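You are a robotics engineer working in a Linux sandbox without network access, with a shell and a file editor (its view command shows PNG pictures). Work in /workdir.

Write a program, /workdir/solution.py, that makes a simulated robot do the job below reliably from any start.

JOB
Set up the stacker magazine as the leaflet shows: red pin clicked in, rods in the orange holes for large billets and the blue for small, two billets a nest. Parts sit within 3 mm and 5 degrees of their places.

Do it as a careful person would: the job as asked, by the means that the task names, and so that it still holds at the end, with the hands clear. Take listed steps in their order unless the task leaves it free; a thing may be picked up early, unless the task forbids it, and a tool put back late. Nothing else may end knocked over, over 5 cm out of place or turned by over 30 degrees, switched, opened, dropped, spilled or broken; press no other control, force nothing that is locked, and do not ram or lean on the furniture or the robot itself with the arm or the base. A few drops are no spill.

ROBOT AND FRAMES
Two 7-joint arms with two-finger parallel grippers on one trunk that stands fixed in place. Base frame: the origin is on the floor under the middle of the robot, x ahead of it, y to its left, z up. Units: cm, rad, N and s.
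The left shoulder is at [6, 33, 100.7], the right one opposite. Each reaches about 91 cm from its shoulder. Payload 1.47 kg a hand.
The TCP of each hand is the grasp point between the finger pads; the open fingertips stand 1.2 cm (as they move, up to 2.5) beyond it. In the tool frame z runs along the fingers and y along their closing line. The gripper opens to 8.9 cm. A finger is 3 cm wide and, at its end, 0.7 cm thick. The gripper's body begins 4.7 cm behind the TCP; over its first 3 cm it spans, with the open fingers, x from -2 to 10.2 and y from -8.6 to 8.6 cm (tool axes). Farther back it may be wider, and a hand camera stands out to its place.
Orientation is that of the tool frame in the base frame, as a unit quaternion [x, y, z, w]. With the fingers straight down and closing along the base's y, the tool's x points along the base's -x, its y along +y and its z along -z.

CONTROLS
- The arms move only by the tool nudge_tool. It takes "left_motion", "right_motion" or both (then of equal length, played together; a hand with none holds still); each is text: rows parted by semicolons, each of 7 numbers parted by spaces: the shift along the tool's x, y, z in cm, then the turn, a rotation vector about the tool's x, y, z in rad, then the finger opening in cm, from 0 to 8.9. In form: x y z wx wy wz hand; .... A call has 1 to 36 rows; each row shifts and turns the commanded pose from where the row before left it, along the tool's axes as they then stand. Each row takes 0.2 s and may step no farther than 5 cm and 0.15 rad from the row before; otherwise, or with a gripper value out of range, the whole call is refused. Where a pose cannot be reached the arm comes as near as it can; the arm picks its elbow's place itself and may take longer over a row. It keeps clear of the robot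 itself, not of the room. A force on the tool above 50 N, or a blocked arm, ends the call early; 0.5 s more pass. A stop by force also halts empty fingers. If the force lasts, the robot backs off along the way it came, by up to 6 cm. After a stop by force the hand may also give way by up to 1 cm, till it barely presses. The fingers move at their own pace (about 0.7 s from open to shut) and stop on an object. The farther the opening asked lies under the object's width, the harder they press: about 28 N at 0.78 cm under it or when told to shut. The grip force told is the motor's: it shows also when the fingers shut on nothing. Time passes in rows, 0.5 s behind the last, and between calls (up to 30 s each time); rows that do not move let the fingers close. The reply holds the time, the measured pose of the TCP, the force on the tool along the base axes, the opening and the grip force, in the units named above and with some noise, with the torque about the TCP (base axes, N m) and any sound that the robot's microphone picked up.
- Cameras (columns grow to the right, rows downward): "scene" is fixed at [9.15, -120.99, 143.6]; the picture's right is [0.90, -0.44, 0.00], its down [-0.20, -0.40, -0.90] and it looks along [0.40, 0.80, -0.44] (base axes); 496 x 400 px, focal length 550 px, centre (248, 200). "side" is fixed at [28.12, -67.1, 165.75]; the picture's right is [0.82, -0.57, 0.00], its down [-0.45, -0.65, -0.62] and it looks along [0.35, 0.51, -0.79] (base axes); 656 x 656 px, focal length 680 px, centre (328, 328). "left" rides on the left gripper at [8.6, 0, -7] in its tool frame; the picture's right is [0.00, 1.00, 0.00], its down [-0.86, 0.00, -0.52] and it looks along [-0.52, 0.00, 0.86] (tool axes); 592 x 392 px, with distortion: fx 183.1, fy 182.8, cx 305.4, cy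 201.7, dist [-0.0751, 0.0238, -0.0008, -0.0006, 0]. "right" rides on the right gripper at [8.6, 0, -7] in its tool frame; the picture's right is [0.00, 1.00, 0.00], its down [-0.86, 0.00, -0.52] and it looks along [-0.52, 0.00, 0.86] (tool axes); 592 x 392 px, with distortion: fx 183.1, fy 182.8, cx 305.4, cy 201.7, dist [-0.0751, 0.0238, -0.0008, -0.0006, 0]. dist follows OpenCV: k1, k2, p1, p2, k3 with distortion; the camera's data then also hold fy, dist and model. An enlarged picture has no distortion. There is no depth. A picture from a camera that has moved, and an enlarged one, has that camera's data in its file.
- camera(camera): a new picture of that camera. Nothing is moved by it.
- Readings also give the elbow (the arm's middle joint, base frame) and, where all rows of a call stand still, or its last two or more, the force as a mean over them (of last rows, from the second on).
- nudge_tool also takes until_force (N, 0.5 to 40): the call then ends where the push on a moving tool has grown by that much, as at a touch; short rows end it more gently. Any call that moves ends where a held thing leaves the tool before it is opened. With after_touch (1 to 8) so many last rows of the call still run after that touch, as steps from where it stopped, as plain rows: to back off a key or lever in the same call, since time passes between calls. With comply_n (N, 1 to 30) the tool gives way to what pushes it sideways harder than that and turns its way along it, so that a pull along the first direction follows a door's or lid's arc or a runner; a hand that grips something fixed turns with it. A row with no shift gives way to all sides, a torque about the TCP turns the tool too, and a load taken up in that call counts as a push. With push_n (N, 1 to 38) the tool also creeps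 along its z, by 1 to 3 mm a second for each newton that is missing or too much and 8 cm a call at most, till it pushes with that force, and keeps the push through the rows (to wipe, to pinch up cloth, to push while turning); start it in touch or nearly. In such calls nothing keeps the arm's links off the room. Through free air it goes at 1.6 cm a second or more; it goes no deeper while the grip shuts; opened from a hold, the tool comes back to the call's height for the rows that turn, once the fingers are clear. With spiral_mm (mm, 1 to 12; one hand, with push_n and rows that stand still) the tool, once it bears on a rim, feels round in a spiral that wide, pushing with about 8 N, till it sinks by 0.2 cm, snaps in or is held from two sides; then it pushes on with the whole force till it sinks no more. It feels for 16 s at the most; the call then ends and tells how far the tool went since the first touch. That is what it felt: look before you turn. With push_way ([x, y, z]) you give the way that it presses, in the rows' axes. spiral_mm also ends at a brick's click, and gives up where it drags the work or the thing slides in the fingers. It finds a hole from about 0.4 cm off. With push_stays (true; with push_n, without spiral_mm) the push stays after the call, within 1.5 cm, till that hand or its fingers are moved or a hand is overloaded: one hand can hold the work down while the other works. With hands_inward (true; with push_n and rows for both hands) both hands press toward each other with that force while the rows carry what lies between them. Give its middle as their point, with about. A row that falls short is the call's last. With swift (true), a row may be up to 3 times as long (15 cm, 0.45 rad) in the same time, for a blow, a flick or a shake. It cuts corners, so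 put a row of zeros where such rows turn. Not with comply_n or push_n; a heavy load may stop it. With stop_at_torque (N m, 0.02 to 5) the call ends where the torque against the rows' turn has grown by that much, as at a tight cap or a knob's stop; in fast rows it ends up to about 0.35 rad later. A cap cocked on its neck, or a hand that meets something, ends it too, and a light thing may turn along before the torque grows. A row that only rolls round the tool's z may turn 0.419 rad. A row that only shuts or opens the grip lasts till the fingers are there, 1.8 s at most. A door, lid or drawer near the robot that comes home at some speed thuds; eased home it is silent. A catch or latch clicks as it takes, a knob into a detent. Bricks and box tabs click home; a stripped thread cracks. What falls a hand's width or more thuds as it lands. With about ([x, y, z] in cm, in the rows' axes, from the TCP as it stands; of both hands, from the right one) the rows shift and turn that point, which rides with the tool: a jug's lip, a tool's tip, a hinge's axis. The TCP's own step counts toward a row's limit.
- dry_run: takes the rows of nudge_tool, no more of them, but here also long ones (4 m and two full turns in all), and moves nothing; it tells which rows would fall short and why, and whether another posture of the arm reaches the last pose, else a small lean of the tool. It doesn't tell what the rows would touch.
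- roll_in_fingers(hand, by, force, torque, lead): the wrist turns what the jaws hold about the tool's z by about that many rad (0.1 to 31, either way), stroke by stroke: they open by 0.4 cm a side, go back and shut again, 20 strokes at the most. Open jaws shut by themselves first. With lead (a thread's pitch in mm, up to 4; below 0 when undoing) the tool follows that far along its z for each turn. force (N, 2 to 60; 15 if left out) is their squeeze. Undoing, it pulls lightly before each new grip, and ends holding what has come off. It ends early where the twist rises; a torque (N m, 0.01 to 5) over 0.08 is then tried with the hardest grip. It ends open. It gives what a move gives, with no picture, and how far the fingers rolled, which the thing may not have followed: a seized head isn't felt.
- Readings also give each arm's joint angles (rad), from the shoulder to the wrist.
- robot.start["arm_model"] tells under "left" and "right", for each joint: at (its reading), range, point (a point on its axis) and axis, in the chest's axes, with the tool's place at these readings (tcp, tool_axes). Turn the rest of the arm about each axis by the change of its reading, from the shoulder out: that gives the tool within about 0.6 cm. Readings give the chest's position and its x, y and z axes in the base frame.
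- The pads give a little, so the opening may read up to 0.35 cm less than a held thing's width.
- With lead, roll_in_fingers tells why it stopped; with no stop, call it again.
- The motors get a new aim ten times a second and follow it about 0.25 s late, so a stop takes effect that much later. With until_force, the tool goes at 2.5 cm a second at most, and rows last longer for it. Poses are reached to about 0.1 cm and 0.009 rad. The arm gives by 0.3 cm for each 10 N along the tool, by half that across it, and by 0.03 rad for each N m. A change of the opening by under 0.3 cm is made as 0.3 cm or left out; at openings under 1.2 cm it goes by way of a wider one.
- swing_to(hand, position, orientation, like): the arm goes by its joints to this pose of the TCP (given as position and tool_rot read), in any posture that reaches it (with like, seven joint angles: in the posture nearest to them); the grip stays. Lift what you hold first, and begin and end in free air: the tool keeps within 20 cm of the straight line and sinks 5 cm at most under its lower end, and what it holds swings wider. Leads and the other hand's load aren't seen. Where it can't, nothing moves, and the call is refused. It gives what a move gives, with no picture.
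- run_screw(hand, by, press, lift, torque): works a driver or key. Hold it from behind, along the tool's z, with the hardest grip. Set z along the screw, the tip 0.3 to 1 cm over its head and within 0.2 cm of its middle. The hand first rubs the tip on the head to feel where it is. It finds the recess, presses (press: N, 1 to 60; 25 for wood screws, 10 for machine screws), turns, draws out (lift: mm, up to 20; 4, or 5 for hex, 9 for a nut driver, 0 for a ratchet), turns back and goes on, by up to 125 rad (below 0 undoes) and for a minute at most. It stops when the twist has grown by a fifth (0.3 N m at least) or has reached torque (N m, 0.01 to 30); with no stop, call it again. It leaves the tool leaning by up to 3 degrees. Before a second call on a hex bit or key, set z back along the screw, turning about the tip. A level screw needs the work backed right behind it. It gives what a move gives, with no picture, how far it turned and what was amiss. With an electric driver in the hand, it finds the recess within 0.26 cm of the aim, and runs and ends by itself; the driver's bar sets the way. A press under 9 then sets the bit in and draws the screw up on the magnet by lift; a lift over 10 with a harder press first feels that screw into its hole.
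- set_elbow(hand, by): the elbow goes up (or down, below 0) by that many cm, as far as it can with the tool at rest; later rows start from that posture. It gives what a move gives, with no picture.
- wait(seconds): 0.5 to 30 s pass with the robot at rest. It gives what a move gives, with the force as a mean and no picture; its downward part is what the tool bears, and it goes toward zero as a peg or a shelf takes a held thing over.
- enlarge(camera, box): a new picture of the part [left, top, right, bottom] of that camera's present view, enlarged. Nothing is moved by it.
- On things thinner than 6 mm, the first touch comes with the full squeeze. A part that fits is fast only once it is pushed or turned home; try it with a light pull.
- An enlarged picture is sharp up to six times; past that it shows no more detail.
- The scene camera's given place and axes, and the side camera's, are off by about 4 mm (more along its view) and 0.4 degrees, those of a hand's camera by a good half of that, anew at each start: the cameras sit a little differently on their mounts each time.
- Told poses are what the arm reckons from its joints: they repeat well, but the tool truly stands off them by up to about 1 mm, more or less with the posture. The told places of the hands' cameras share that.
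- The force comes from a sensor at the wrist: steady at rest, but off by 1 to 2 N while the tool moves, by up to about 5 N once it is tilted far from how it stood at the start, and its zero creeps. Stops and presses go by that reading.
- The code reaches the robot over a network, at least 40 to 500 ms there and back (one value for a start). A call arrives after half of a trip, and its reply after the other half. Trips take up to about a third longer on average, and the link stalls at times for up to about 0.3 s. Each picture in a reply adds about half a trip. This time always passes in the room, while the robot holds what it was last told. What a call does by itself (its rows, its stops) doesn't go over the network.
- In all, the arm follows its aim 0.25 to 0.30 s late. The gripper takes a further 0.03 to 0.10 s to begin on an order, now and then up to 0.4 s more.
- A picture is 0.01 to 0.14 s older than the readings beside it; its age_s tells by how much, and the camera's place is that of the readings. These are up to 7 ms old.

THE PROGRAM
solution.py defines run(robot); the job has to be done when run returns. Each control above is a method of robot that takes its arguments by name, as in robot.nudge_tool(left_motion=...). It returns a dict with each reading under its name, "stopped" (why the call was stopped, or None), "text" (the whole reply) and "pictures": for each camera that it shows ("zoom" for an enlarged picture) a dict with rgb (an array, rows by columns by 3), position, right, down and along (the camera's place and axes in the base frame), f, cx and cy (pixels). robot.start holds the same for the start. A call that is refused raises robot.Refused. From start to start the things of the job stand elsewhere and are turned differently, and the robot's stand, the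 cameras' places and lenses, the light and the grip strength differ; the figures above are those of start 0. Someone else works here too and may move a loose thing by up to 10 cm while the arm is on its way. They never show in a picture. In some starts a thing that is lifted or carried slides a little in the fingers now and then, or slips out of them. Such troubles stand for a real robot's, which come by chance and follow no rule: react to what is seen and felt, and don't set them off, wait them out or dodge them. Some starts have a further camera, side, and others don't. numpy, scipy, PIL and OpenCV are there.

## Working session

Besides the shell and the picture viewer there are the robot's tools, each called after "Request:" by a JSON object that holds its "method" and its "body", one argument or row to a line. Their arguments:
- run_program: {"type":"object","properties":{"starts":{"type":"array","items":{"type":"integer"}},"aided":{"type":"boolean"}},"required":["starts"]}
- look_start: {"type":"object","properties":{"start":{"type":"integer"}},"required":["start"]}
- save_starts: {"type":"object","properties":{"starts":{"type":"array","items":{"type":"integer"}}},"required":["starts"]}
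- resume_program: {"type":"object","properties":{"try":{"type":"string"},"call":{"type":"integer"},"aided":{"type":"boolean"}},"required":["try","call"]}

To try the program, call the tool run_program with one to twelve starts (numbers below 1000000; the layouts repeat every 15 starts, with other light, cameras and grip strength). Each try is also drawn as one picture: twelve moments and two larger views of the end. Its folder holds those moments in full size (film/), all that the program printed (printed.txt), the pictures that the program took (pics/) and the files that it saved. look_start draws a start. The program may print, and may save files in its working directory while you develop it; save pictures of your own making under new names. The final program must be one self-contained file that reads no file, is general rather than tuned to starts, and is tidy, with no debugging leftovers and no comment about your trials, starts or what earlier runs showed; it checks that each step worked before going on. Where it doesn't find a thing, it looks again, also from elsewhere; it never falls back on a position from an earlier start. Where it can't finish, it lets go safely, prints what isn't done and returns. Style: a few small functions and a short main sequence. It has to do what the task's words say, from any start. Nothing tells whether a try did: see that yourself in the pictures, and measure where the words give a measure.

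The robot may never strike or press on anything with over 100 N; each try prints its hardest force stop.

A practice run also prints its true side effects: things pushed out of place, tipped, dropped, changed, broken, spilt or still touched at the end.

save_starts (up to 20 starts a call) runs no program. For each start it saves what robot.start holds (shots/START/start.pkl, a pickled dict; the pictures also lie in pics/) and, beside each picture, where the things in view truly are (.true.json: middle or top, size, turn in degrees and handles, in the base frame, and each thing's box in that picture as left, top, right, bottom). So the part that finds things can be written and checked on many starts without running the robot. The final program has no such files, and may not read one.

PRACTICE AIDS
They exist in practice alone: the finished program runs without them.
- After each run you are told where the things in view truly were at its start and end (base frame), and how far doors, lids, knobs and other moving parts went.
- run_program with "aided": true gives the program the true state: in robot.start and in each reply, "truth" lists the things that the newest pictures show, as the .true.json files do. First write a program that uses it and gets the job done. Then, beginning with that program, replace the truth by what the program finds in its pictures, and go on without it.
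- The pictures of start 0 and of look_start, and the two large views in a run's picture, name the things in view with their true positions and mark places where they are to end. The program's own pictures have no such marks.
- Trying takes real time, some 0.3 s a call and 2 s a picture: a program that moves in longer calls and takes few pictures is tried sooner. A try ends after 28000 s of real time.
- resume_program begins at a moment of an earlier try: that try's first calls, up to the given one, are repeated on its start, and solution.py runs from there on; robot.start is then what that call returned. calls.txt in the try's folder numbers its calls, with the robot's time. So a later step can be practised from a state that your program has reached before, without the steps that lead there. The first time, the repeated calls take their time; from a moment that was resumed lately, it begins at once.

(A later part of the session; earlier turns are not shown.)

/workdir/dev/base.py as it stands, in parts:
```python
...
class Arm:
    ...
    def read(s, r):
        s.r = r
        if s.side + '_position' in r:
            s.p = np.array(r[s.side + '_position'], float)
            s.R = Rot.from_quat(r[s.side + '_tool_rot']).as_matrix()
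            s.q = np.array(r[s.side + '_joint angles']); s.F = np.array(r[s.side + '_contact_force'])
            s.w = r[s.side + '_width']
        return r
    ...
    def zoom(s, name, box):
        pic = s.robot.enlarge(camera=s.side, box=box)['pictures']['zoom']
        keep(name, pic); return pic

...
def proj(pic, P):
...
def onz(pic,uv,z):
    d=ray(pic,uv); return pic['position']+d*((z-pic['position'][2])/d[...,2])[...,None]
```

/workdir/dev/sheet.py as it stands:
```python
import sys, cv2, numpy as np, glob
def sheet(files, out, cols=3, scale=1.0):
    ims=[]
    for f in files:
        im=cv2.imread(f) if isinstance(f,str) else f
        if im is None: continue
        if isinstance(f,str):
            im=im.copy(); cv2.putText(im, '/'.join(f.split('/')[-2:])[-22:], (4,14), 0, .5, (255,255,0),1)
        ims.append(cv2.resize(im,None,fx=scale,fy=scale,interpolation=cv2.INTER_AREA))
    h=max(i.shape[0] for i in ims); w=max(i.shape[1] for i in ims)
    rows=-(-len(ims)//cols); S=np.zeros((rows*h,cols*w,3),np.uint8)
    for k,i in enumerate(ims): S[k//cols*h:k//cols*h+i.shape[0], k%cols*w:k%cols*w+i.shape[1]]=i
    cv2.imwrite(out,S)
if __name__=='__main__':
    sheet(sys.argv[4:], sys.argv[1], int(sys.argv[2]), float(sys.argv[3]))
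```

View /workdir/tmp/a.png

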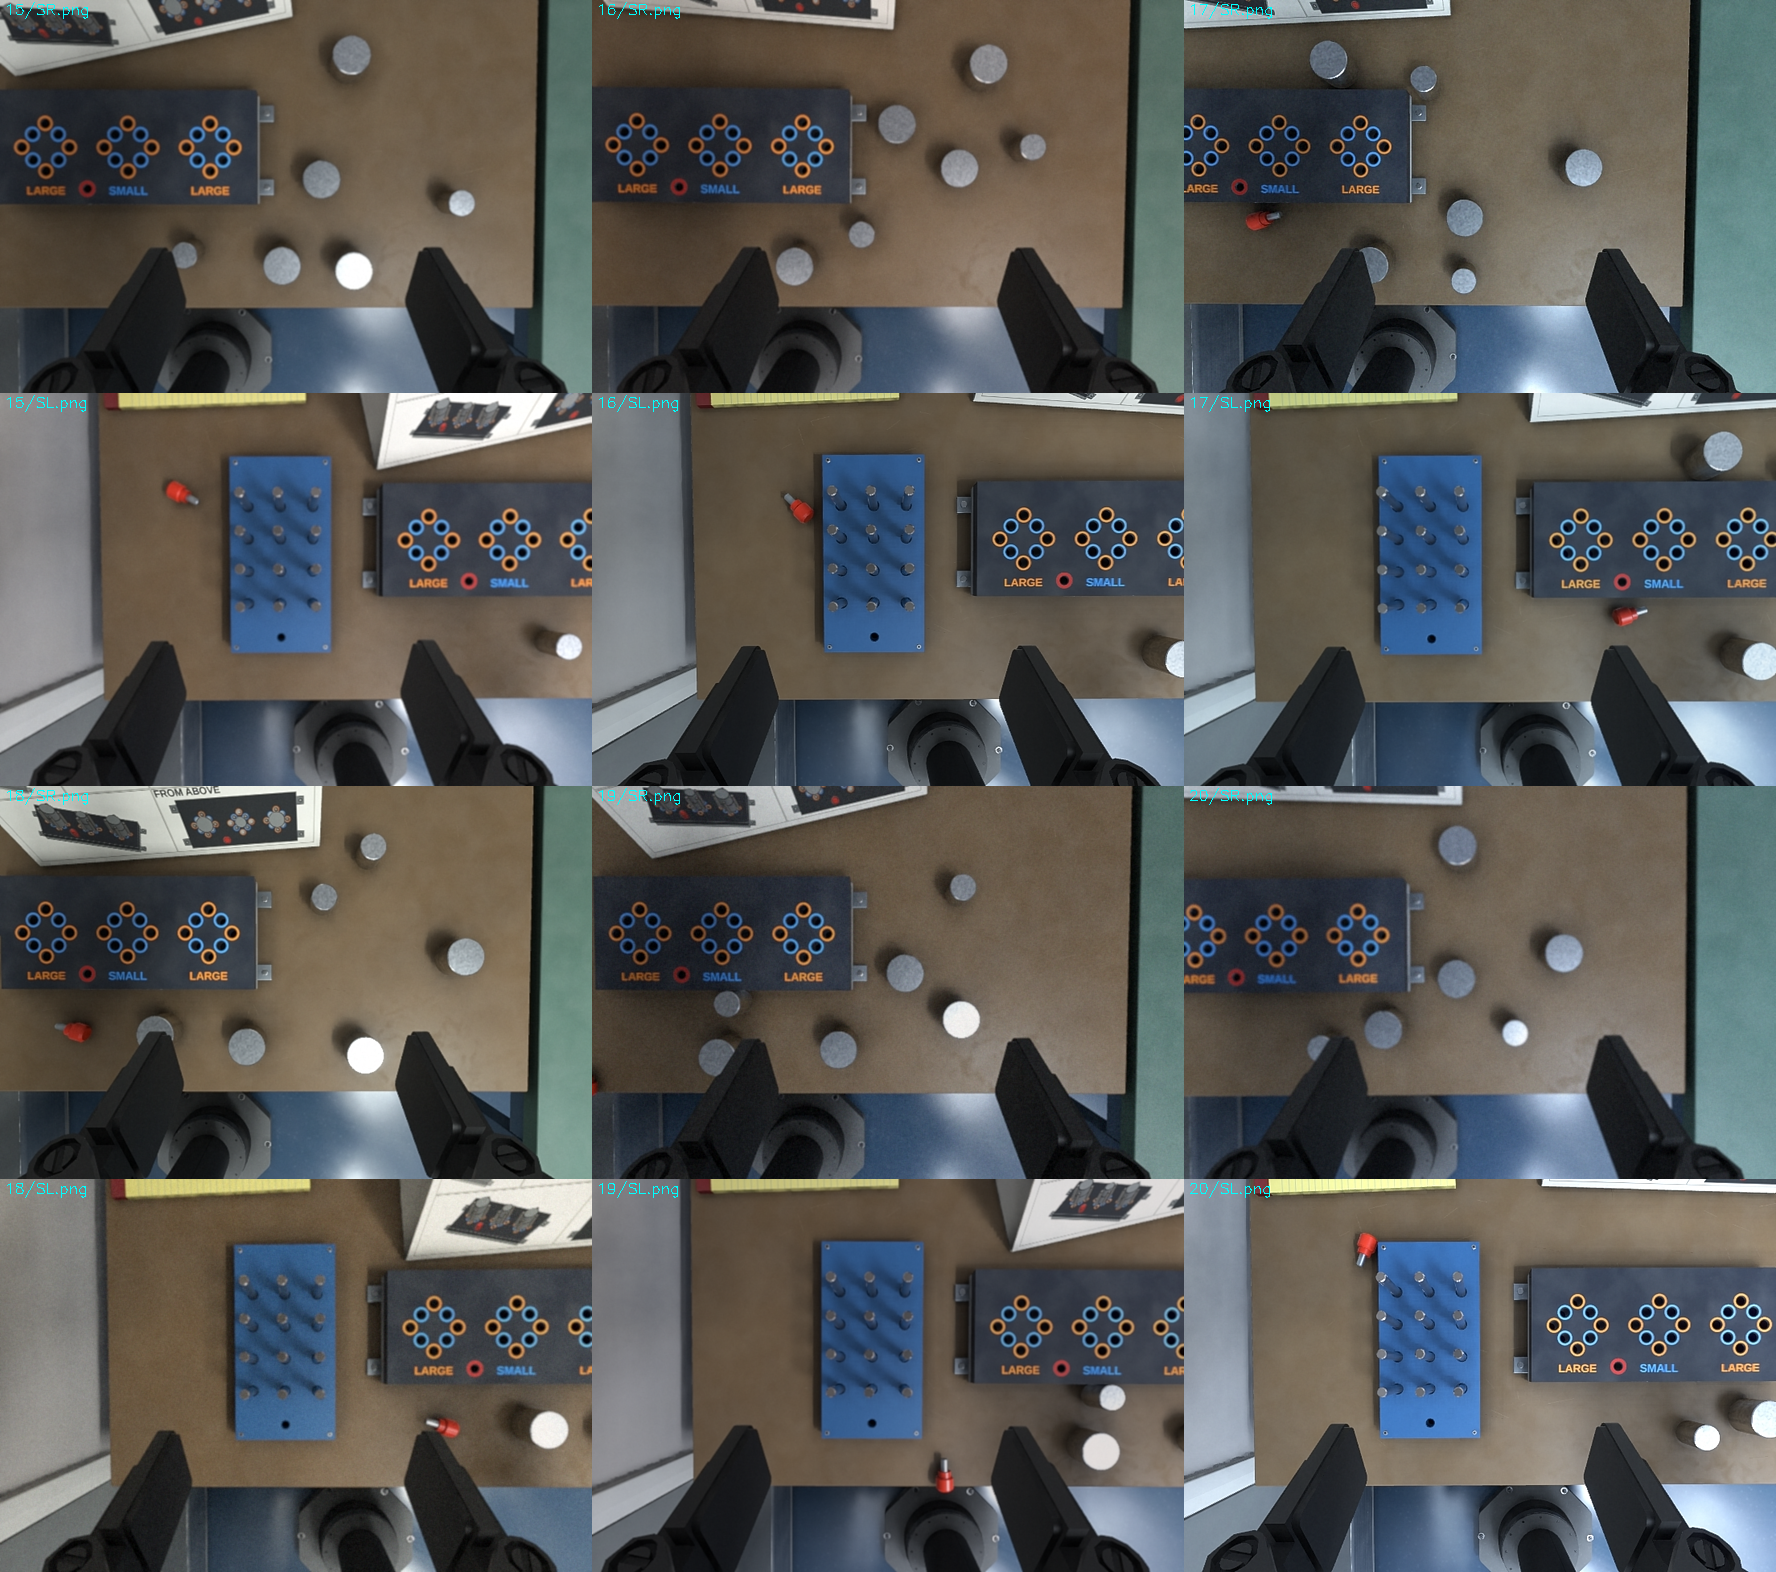

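```bash
cd /workdir; python dev/sheet.py tmp/a.png 3 1 data/2[1-3]/SR.png data/2[1-3]/SL.png data/2[4-6]/SR.png data/2[4-6]/SL.png;  python dev/sheet.py tmp/b.png 3 1 data/2[7-9]/SR.png data/2[7-9]/SL.png
```

```text
(no output)
```

View /workdir/tmp/a.png

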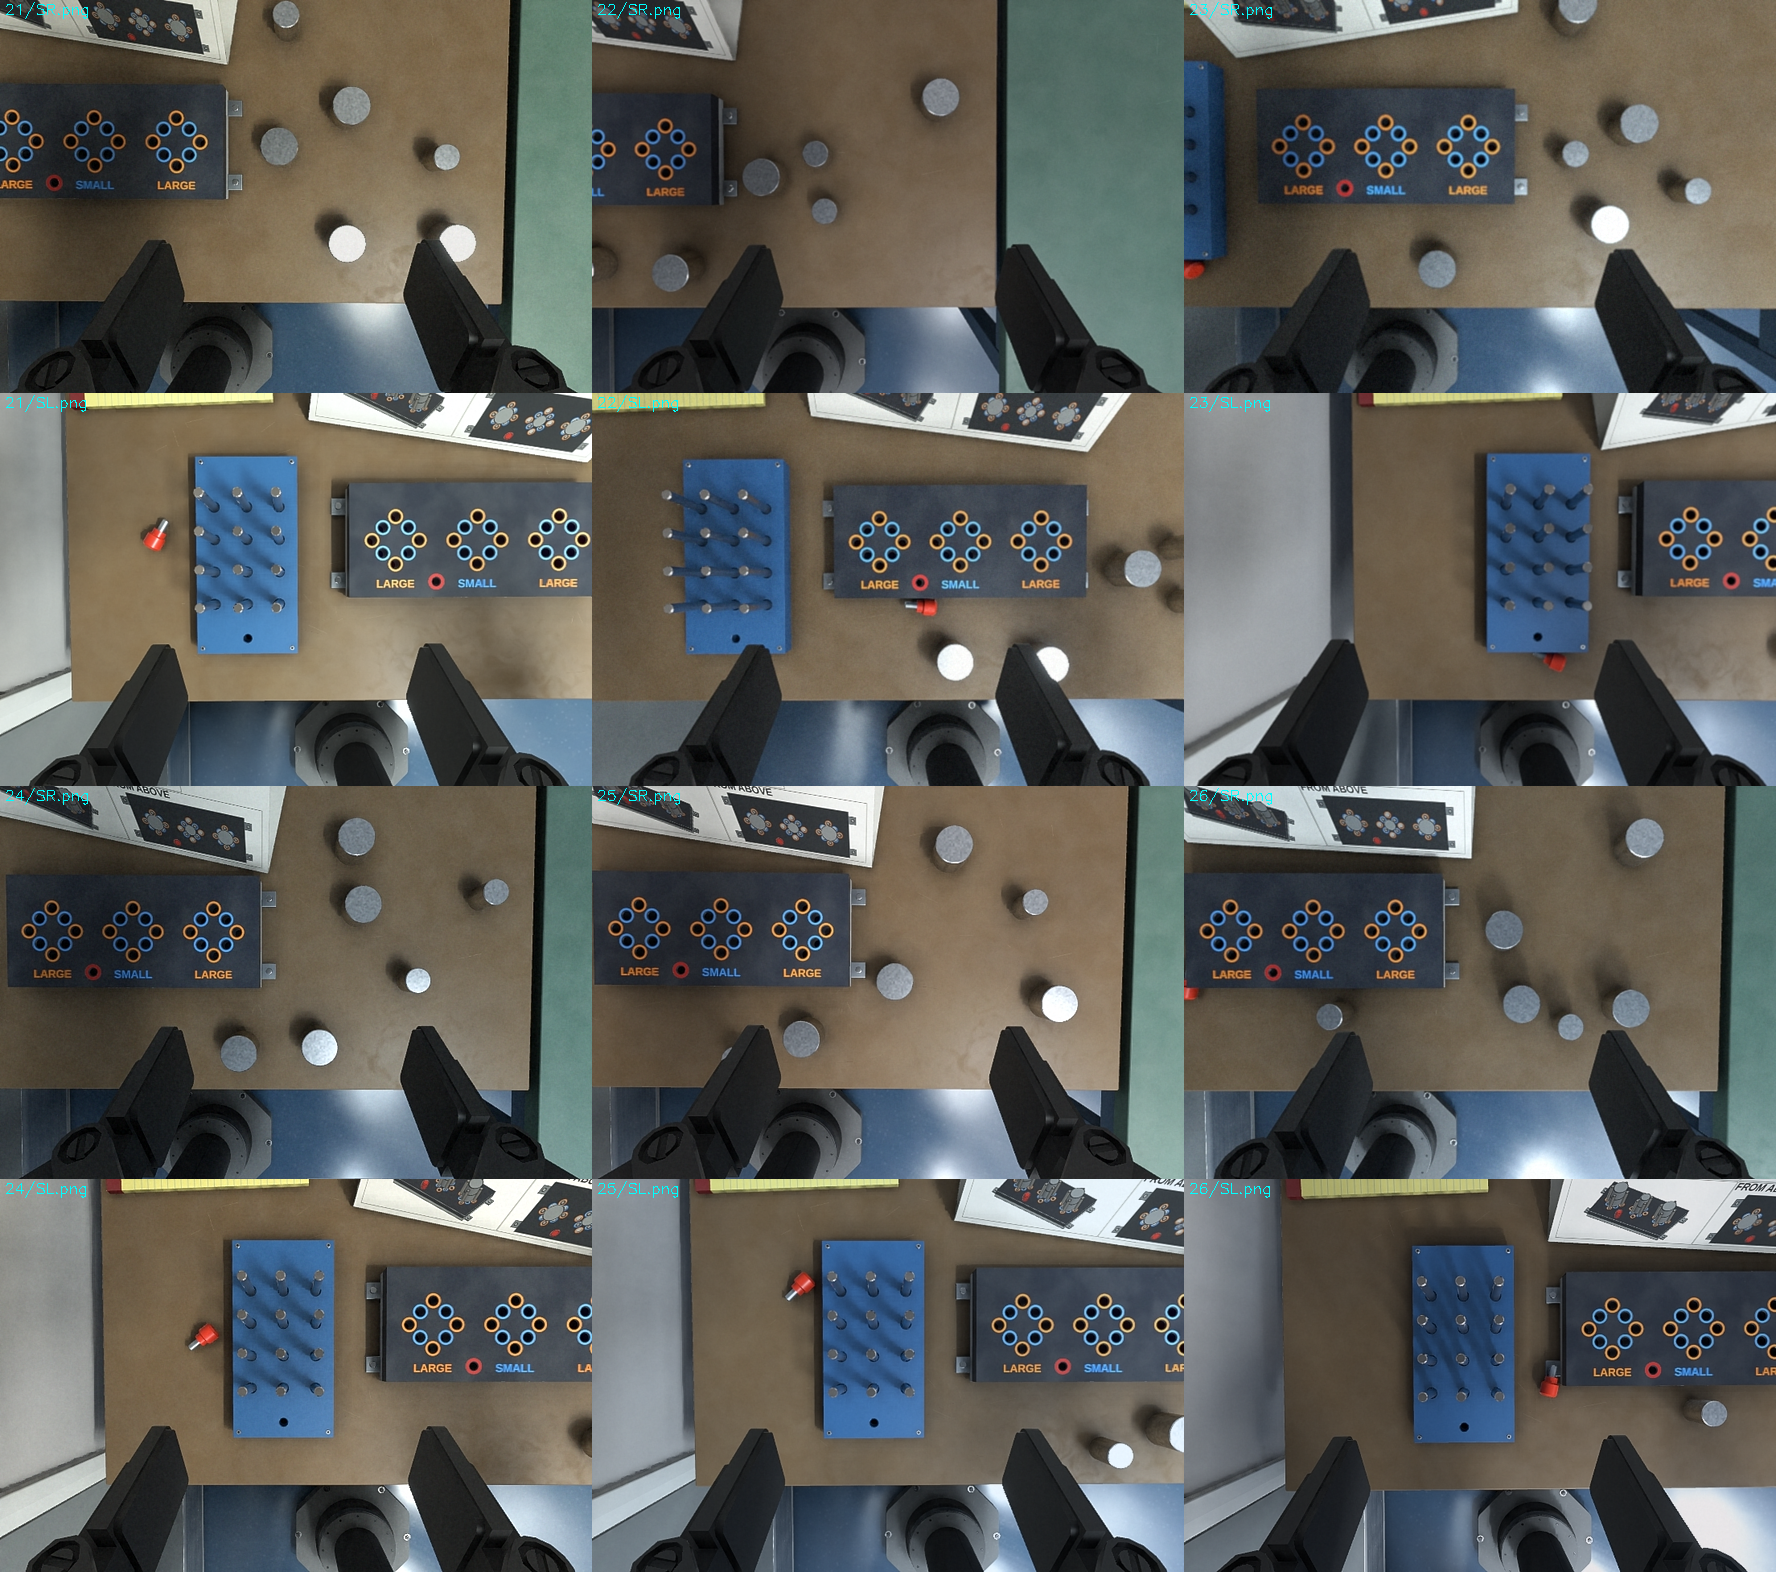

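View /workdir/tmp/b.png

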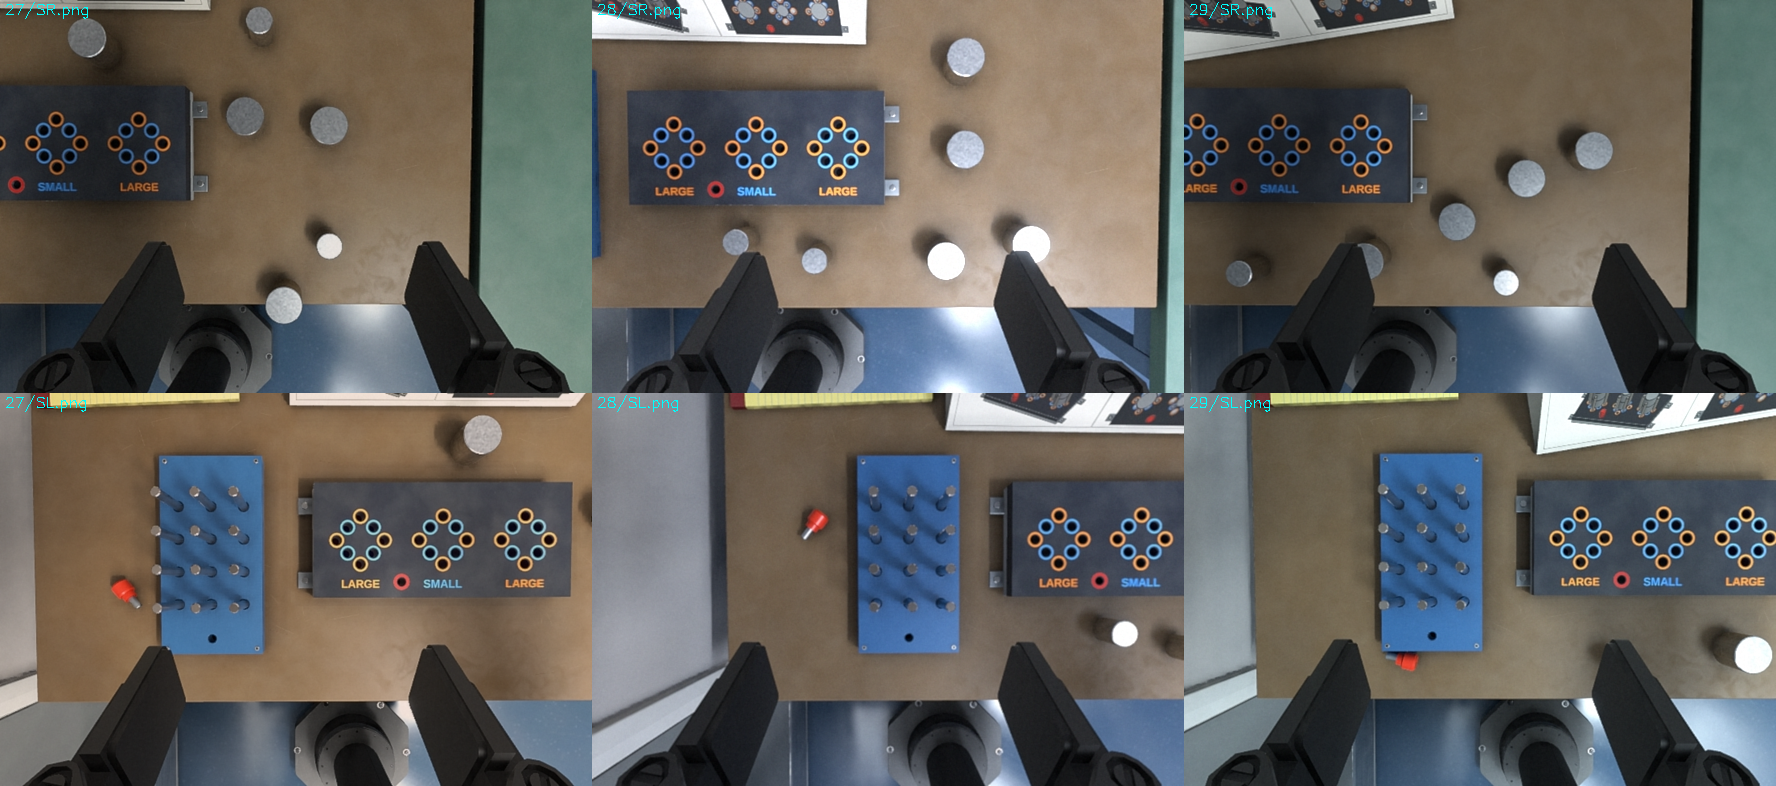

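```bash
cd /workdir; cat > dev/pins.py <<'E'
import sys; sys.path.insert(0,'dev')
from base import *; from sheet import sheet
import os
def load(s,n):
    f=f'data/{s}/{n}.pkl'
    return pickle.load(open(f,'rb')) if os.path.exists(f) else None
def ortho(pic,c,half,z,res):
    n=int(2*half/res); g=(np.arange(n)-n/2+.5)*res
    P=np.stack([c[0]-g[:,None]+0*g[None],c[1]-g[None]+0*g[:,None],np.full((n,n),z)],-1)
    uv=proj(pic,P).astype(np.float32)
    return cv2.remap(pic['rgb'],uv[...,0],uv[...,1],cv2.INTER_CUBIC)
if __name__=='__main__':
  ims=[]
  for s,uv in {17:(443,222),20:(182,68),22:(333,213),23:(370,268),26:(365,203),29:(222,268),16:(207,117),25:(208,105),19:(352,298)}.items():
    c=onz(load(s,'SL'),uv,75.2); print(s,c)
    best=[]
    for n in 'SL K0 K1 K2 L0 L1 L2 R0 R1 R2 SR'.split():
        p=load(s,n)
        if p is None: continue
        u=proj(p,c)
        if 30<u[0]<560 and 30<u[1]<330: best.append((np.linalg.norm(p['position'][:2]-c[:2]),n,p))
    best.sort(key=lambda t:t[0])
    for _,n,p in (best*4)[:4]:
        im=ortho(p,c,6,75.2,.05)[...,::-1].copy(); cv2.putText(im,f'{s} {n} '+str((p['position']-c).round()),(3,14),0,.45,(0,255,255),1); ims.append(im)
  sheet(ims,'tmp/a.png',8)
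E
python dev/pins.py
```

```text
17 [61.158  0.27  75.2  ]
20 [84.028 38.947 75.2  ]
22 [62.827 16.411 75.2  ]
23 [54.416 10.924 75.2  ]
26 [64.189 11.537 75.2  ]
29 [54.237 33.067 75.2  ]
16 [76.734 34.852 75.2  ]
25 [78.315 34.654 75.2  ]
19 [49.939 13.519 75.2  ]
```

View /workdir/tmp/a.png

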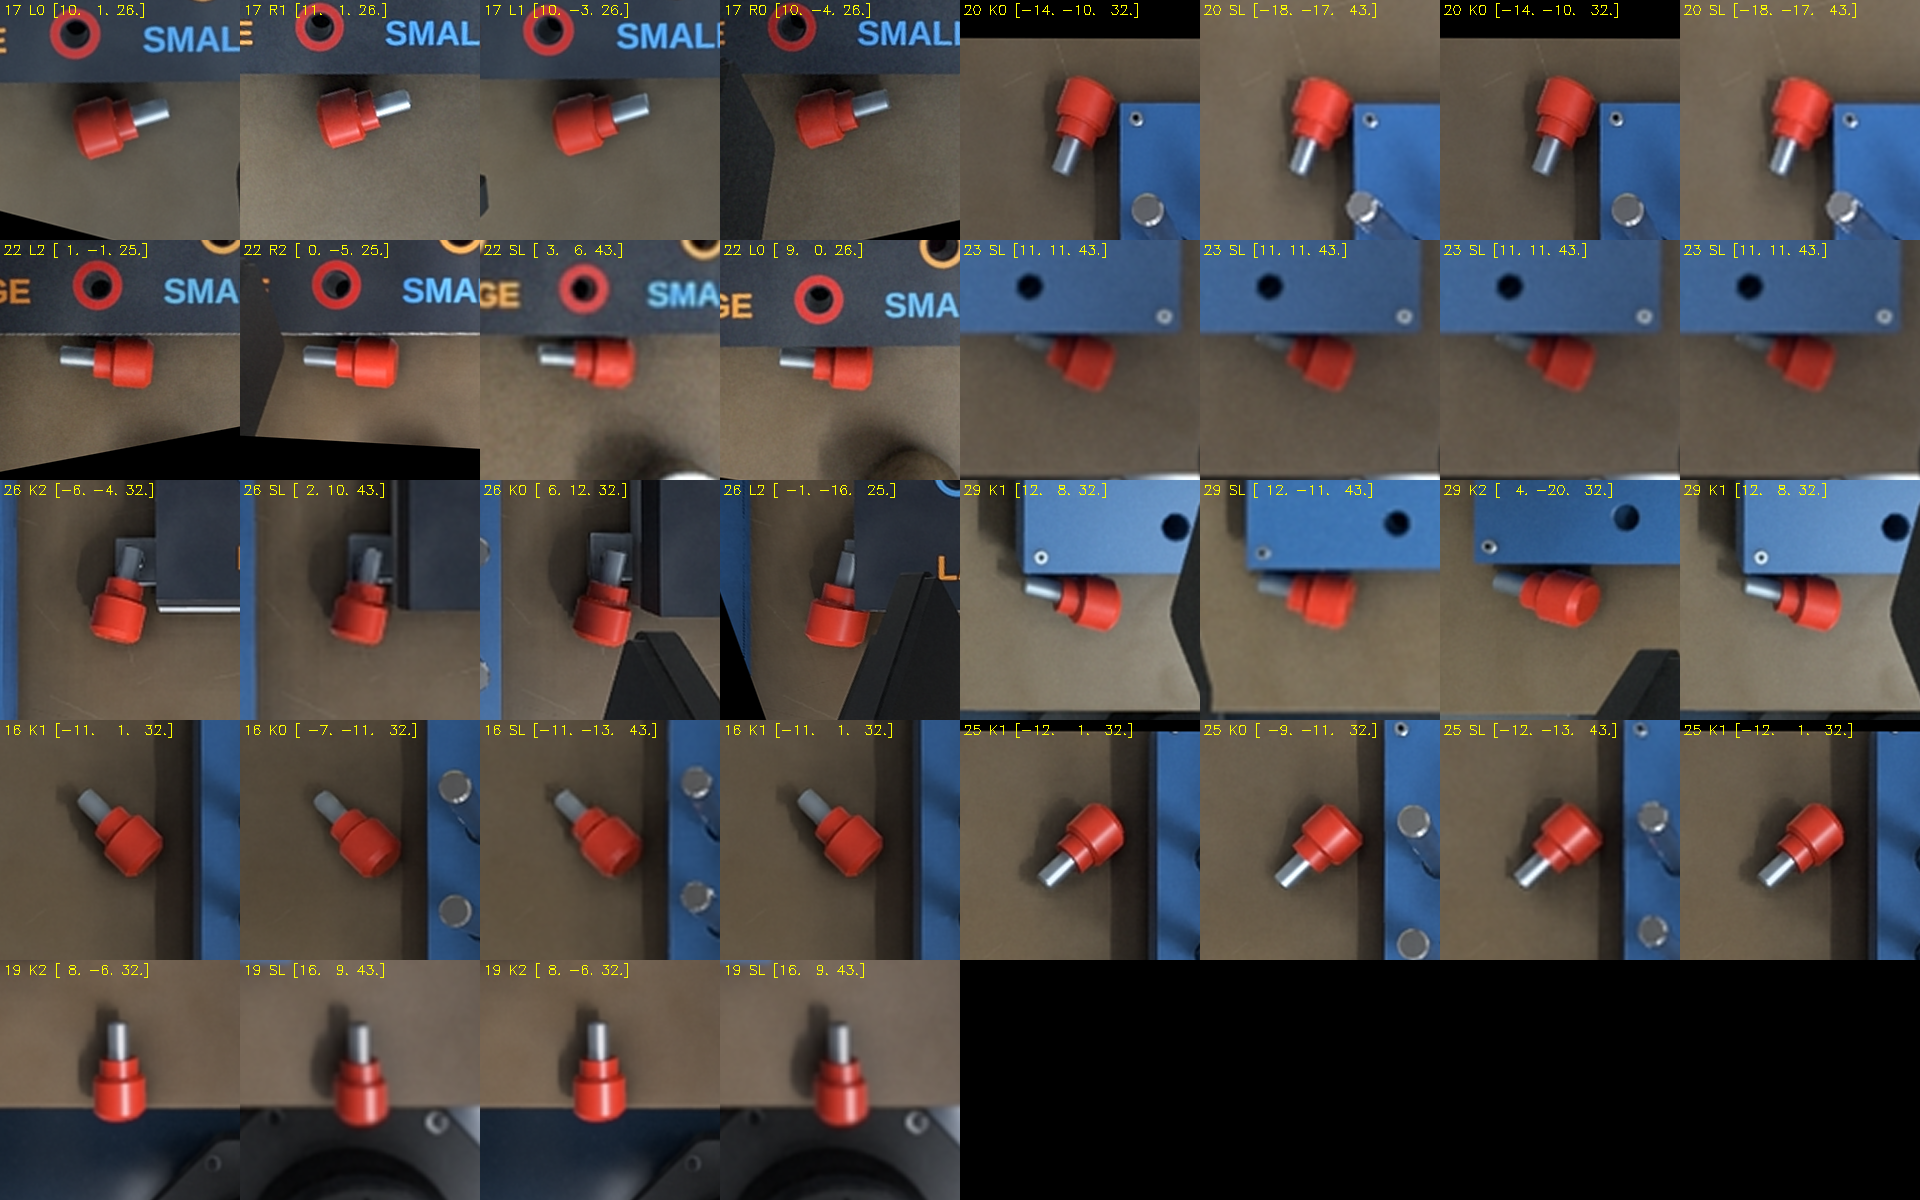

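```bash
cd /workdir; ls data/22/pics | head; ls data/22/film | head -20; ls shots/7 shots/7/pics; cat > dev/t1.py <<'E'
import sys; sys.path.insert(0,'dev')
from pins import *
import json,glob
ims=[]
for s,c in {20:(83,39),22:(62.8,16.4),23:(54.4,10.9),26:(64,11.5),29:(54,33),19:(50,13.5)}.items():
    st=pickle.load(open(f'shots/{s-15}/start.pkl','rb'))
    for n in ['scene','side','left','right']:
        if n in st['pictures']:
            im=ortho(st['pictures'][n],c,12,75.2,.1)[...,::-1].copy()
        else: im=np.zeros((240,240,3),np.uint8)
        cv2.putText(im,f'{s-15} {n} ',(3,14),0,.45,(0,255,255),1); ims.append(im)
    im=ortho(load(s,'SL'),c,12,75.2,.1)[...,::-1].copy(); ims.append(im)
sheet(ims,'tmp/a.png',5)
E
python dev/t1.py
```

```text
000_left.json
000_left.png
000_right.json
000_right.png
000_scene.json
000_scene.png
000_side.json
000_side.png
006_zoom.json
006_zoom.png
00_0s.png
01_6s.png
02_12s.png
03_20s.png
04_28s.png
05_34s.png
06_40s.png
07_45s.png
08_51s.png
09_60s.png
10_66s.png
11_70s.png
shots/7:
pics
start.pkl

shots/7/pics:
000_left.json
000_left.png
000_left.true.json
000_right.json
000_right.png
000_right.true.json
000_scene.json
000_scene.png
000_scene.true.json
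000_side.json
000_side.png
000_side.true.json
```

View /workdir/tmp/a.png

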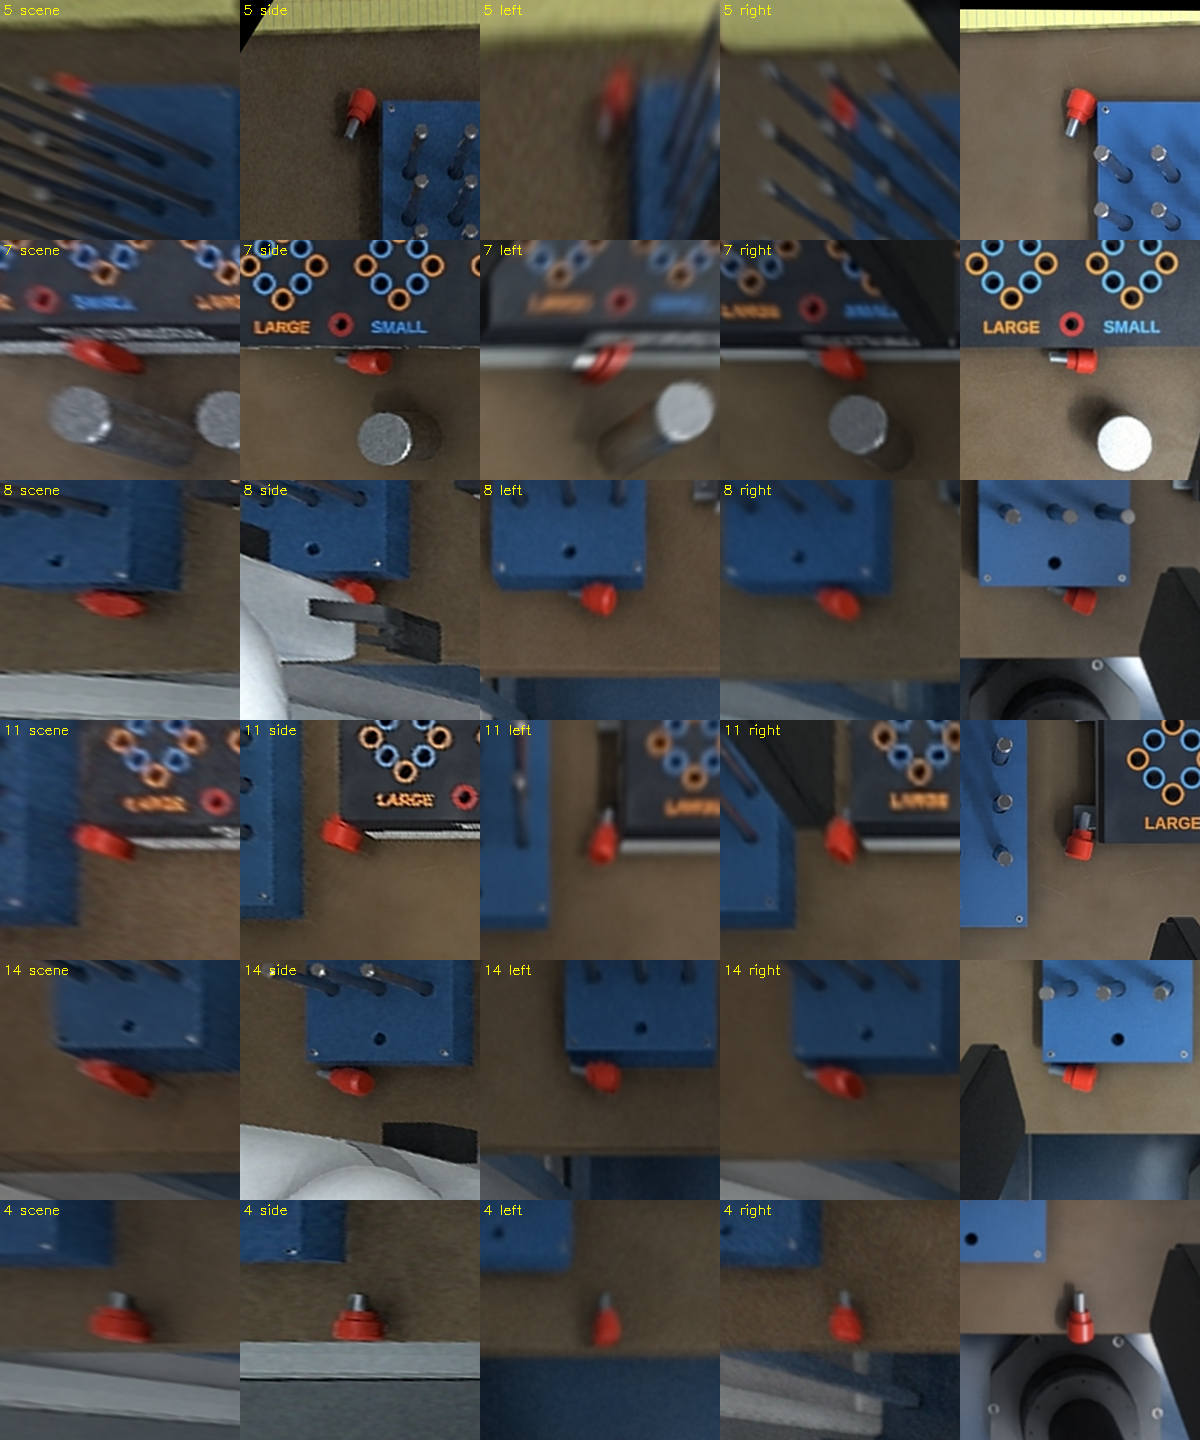

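```bash
cd /workdir
cat > dev/t1.py <<'E'
import sys; sys.path.insert(0,'dev')
from pins import *
import json,glob
ims=[]
for s in range(15,30):
    T=json.load(open(f'data/{s}/truth.json'))
    B=[t for t in T if 'billet' in t['name'] and t['centre'][1]<0]
    for k in range(4):
        p=load(s,f'B{k}')
        if p is None: ims.append(np.zeros((160,160,3),np.uint8)); continue
        ims.append(ortho(p,B[k]['centre'],4,78,.05)[...,::-1].copy())
    Rr=[t for t in T if 'rod' in t['name']]
    p=load(s,'K0')
    for k in (0,5):
        ims.append(ortho(p,Rr[k]['centre'],2,83.4,.025)[...,::-1].copy() if p else np.zeros((160,160,3),np.uint8))
sheet(ims,'tmp/a.png',12)
E
python dev/t1.py; grep -i -m6 "short\|reach" runs/002_start0/printed.txt | cut -c1-400
```

```text
(no output)
```

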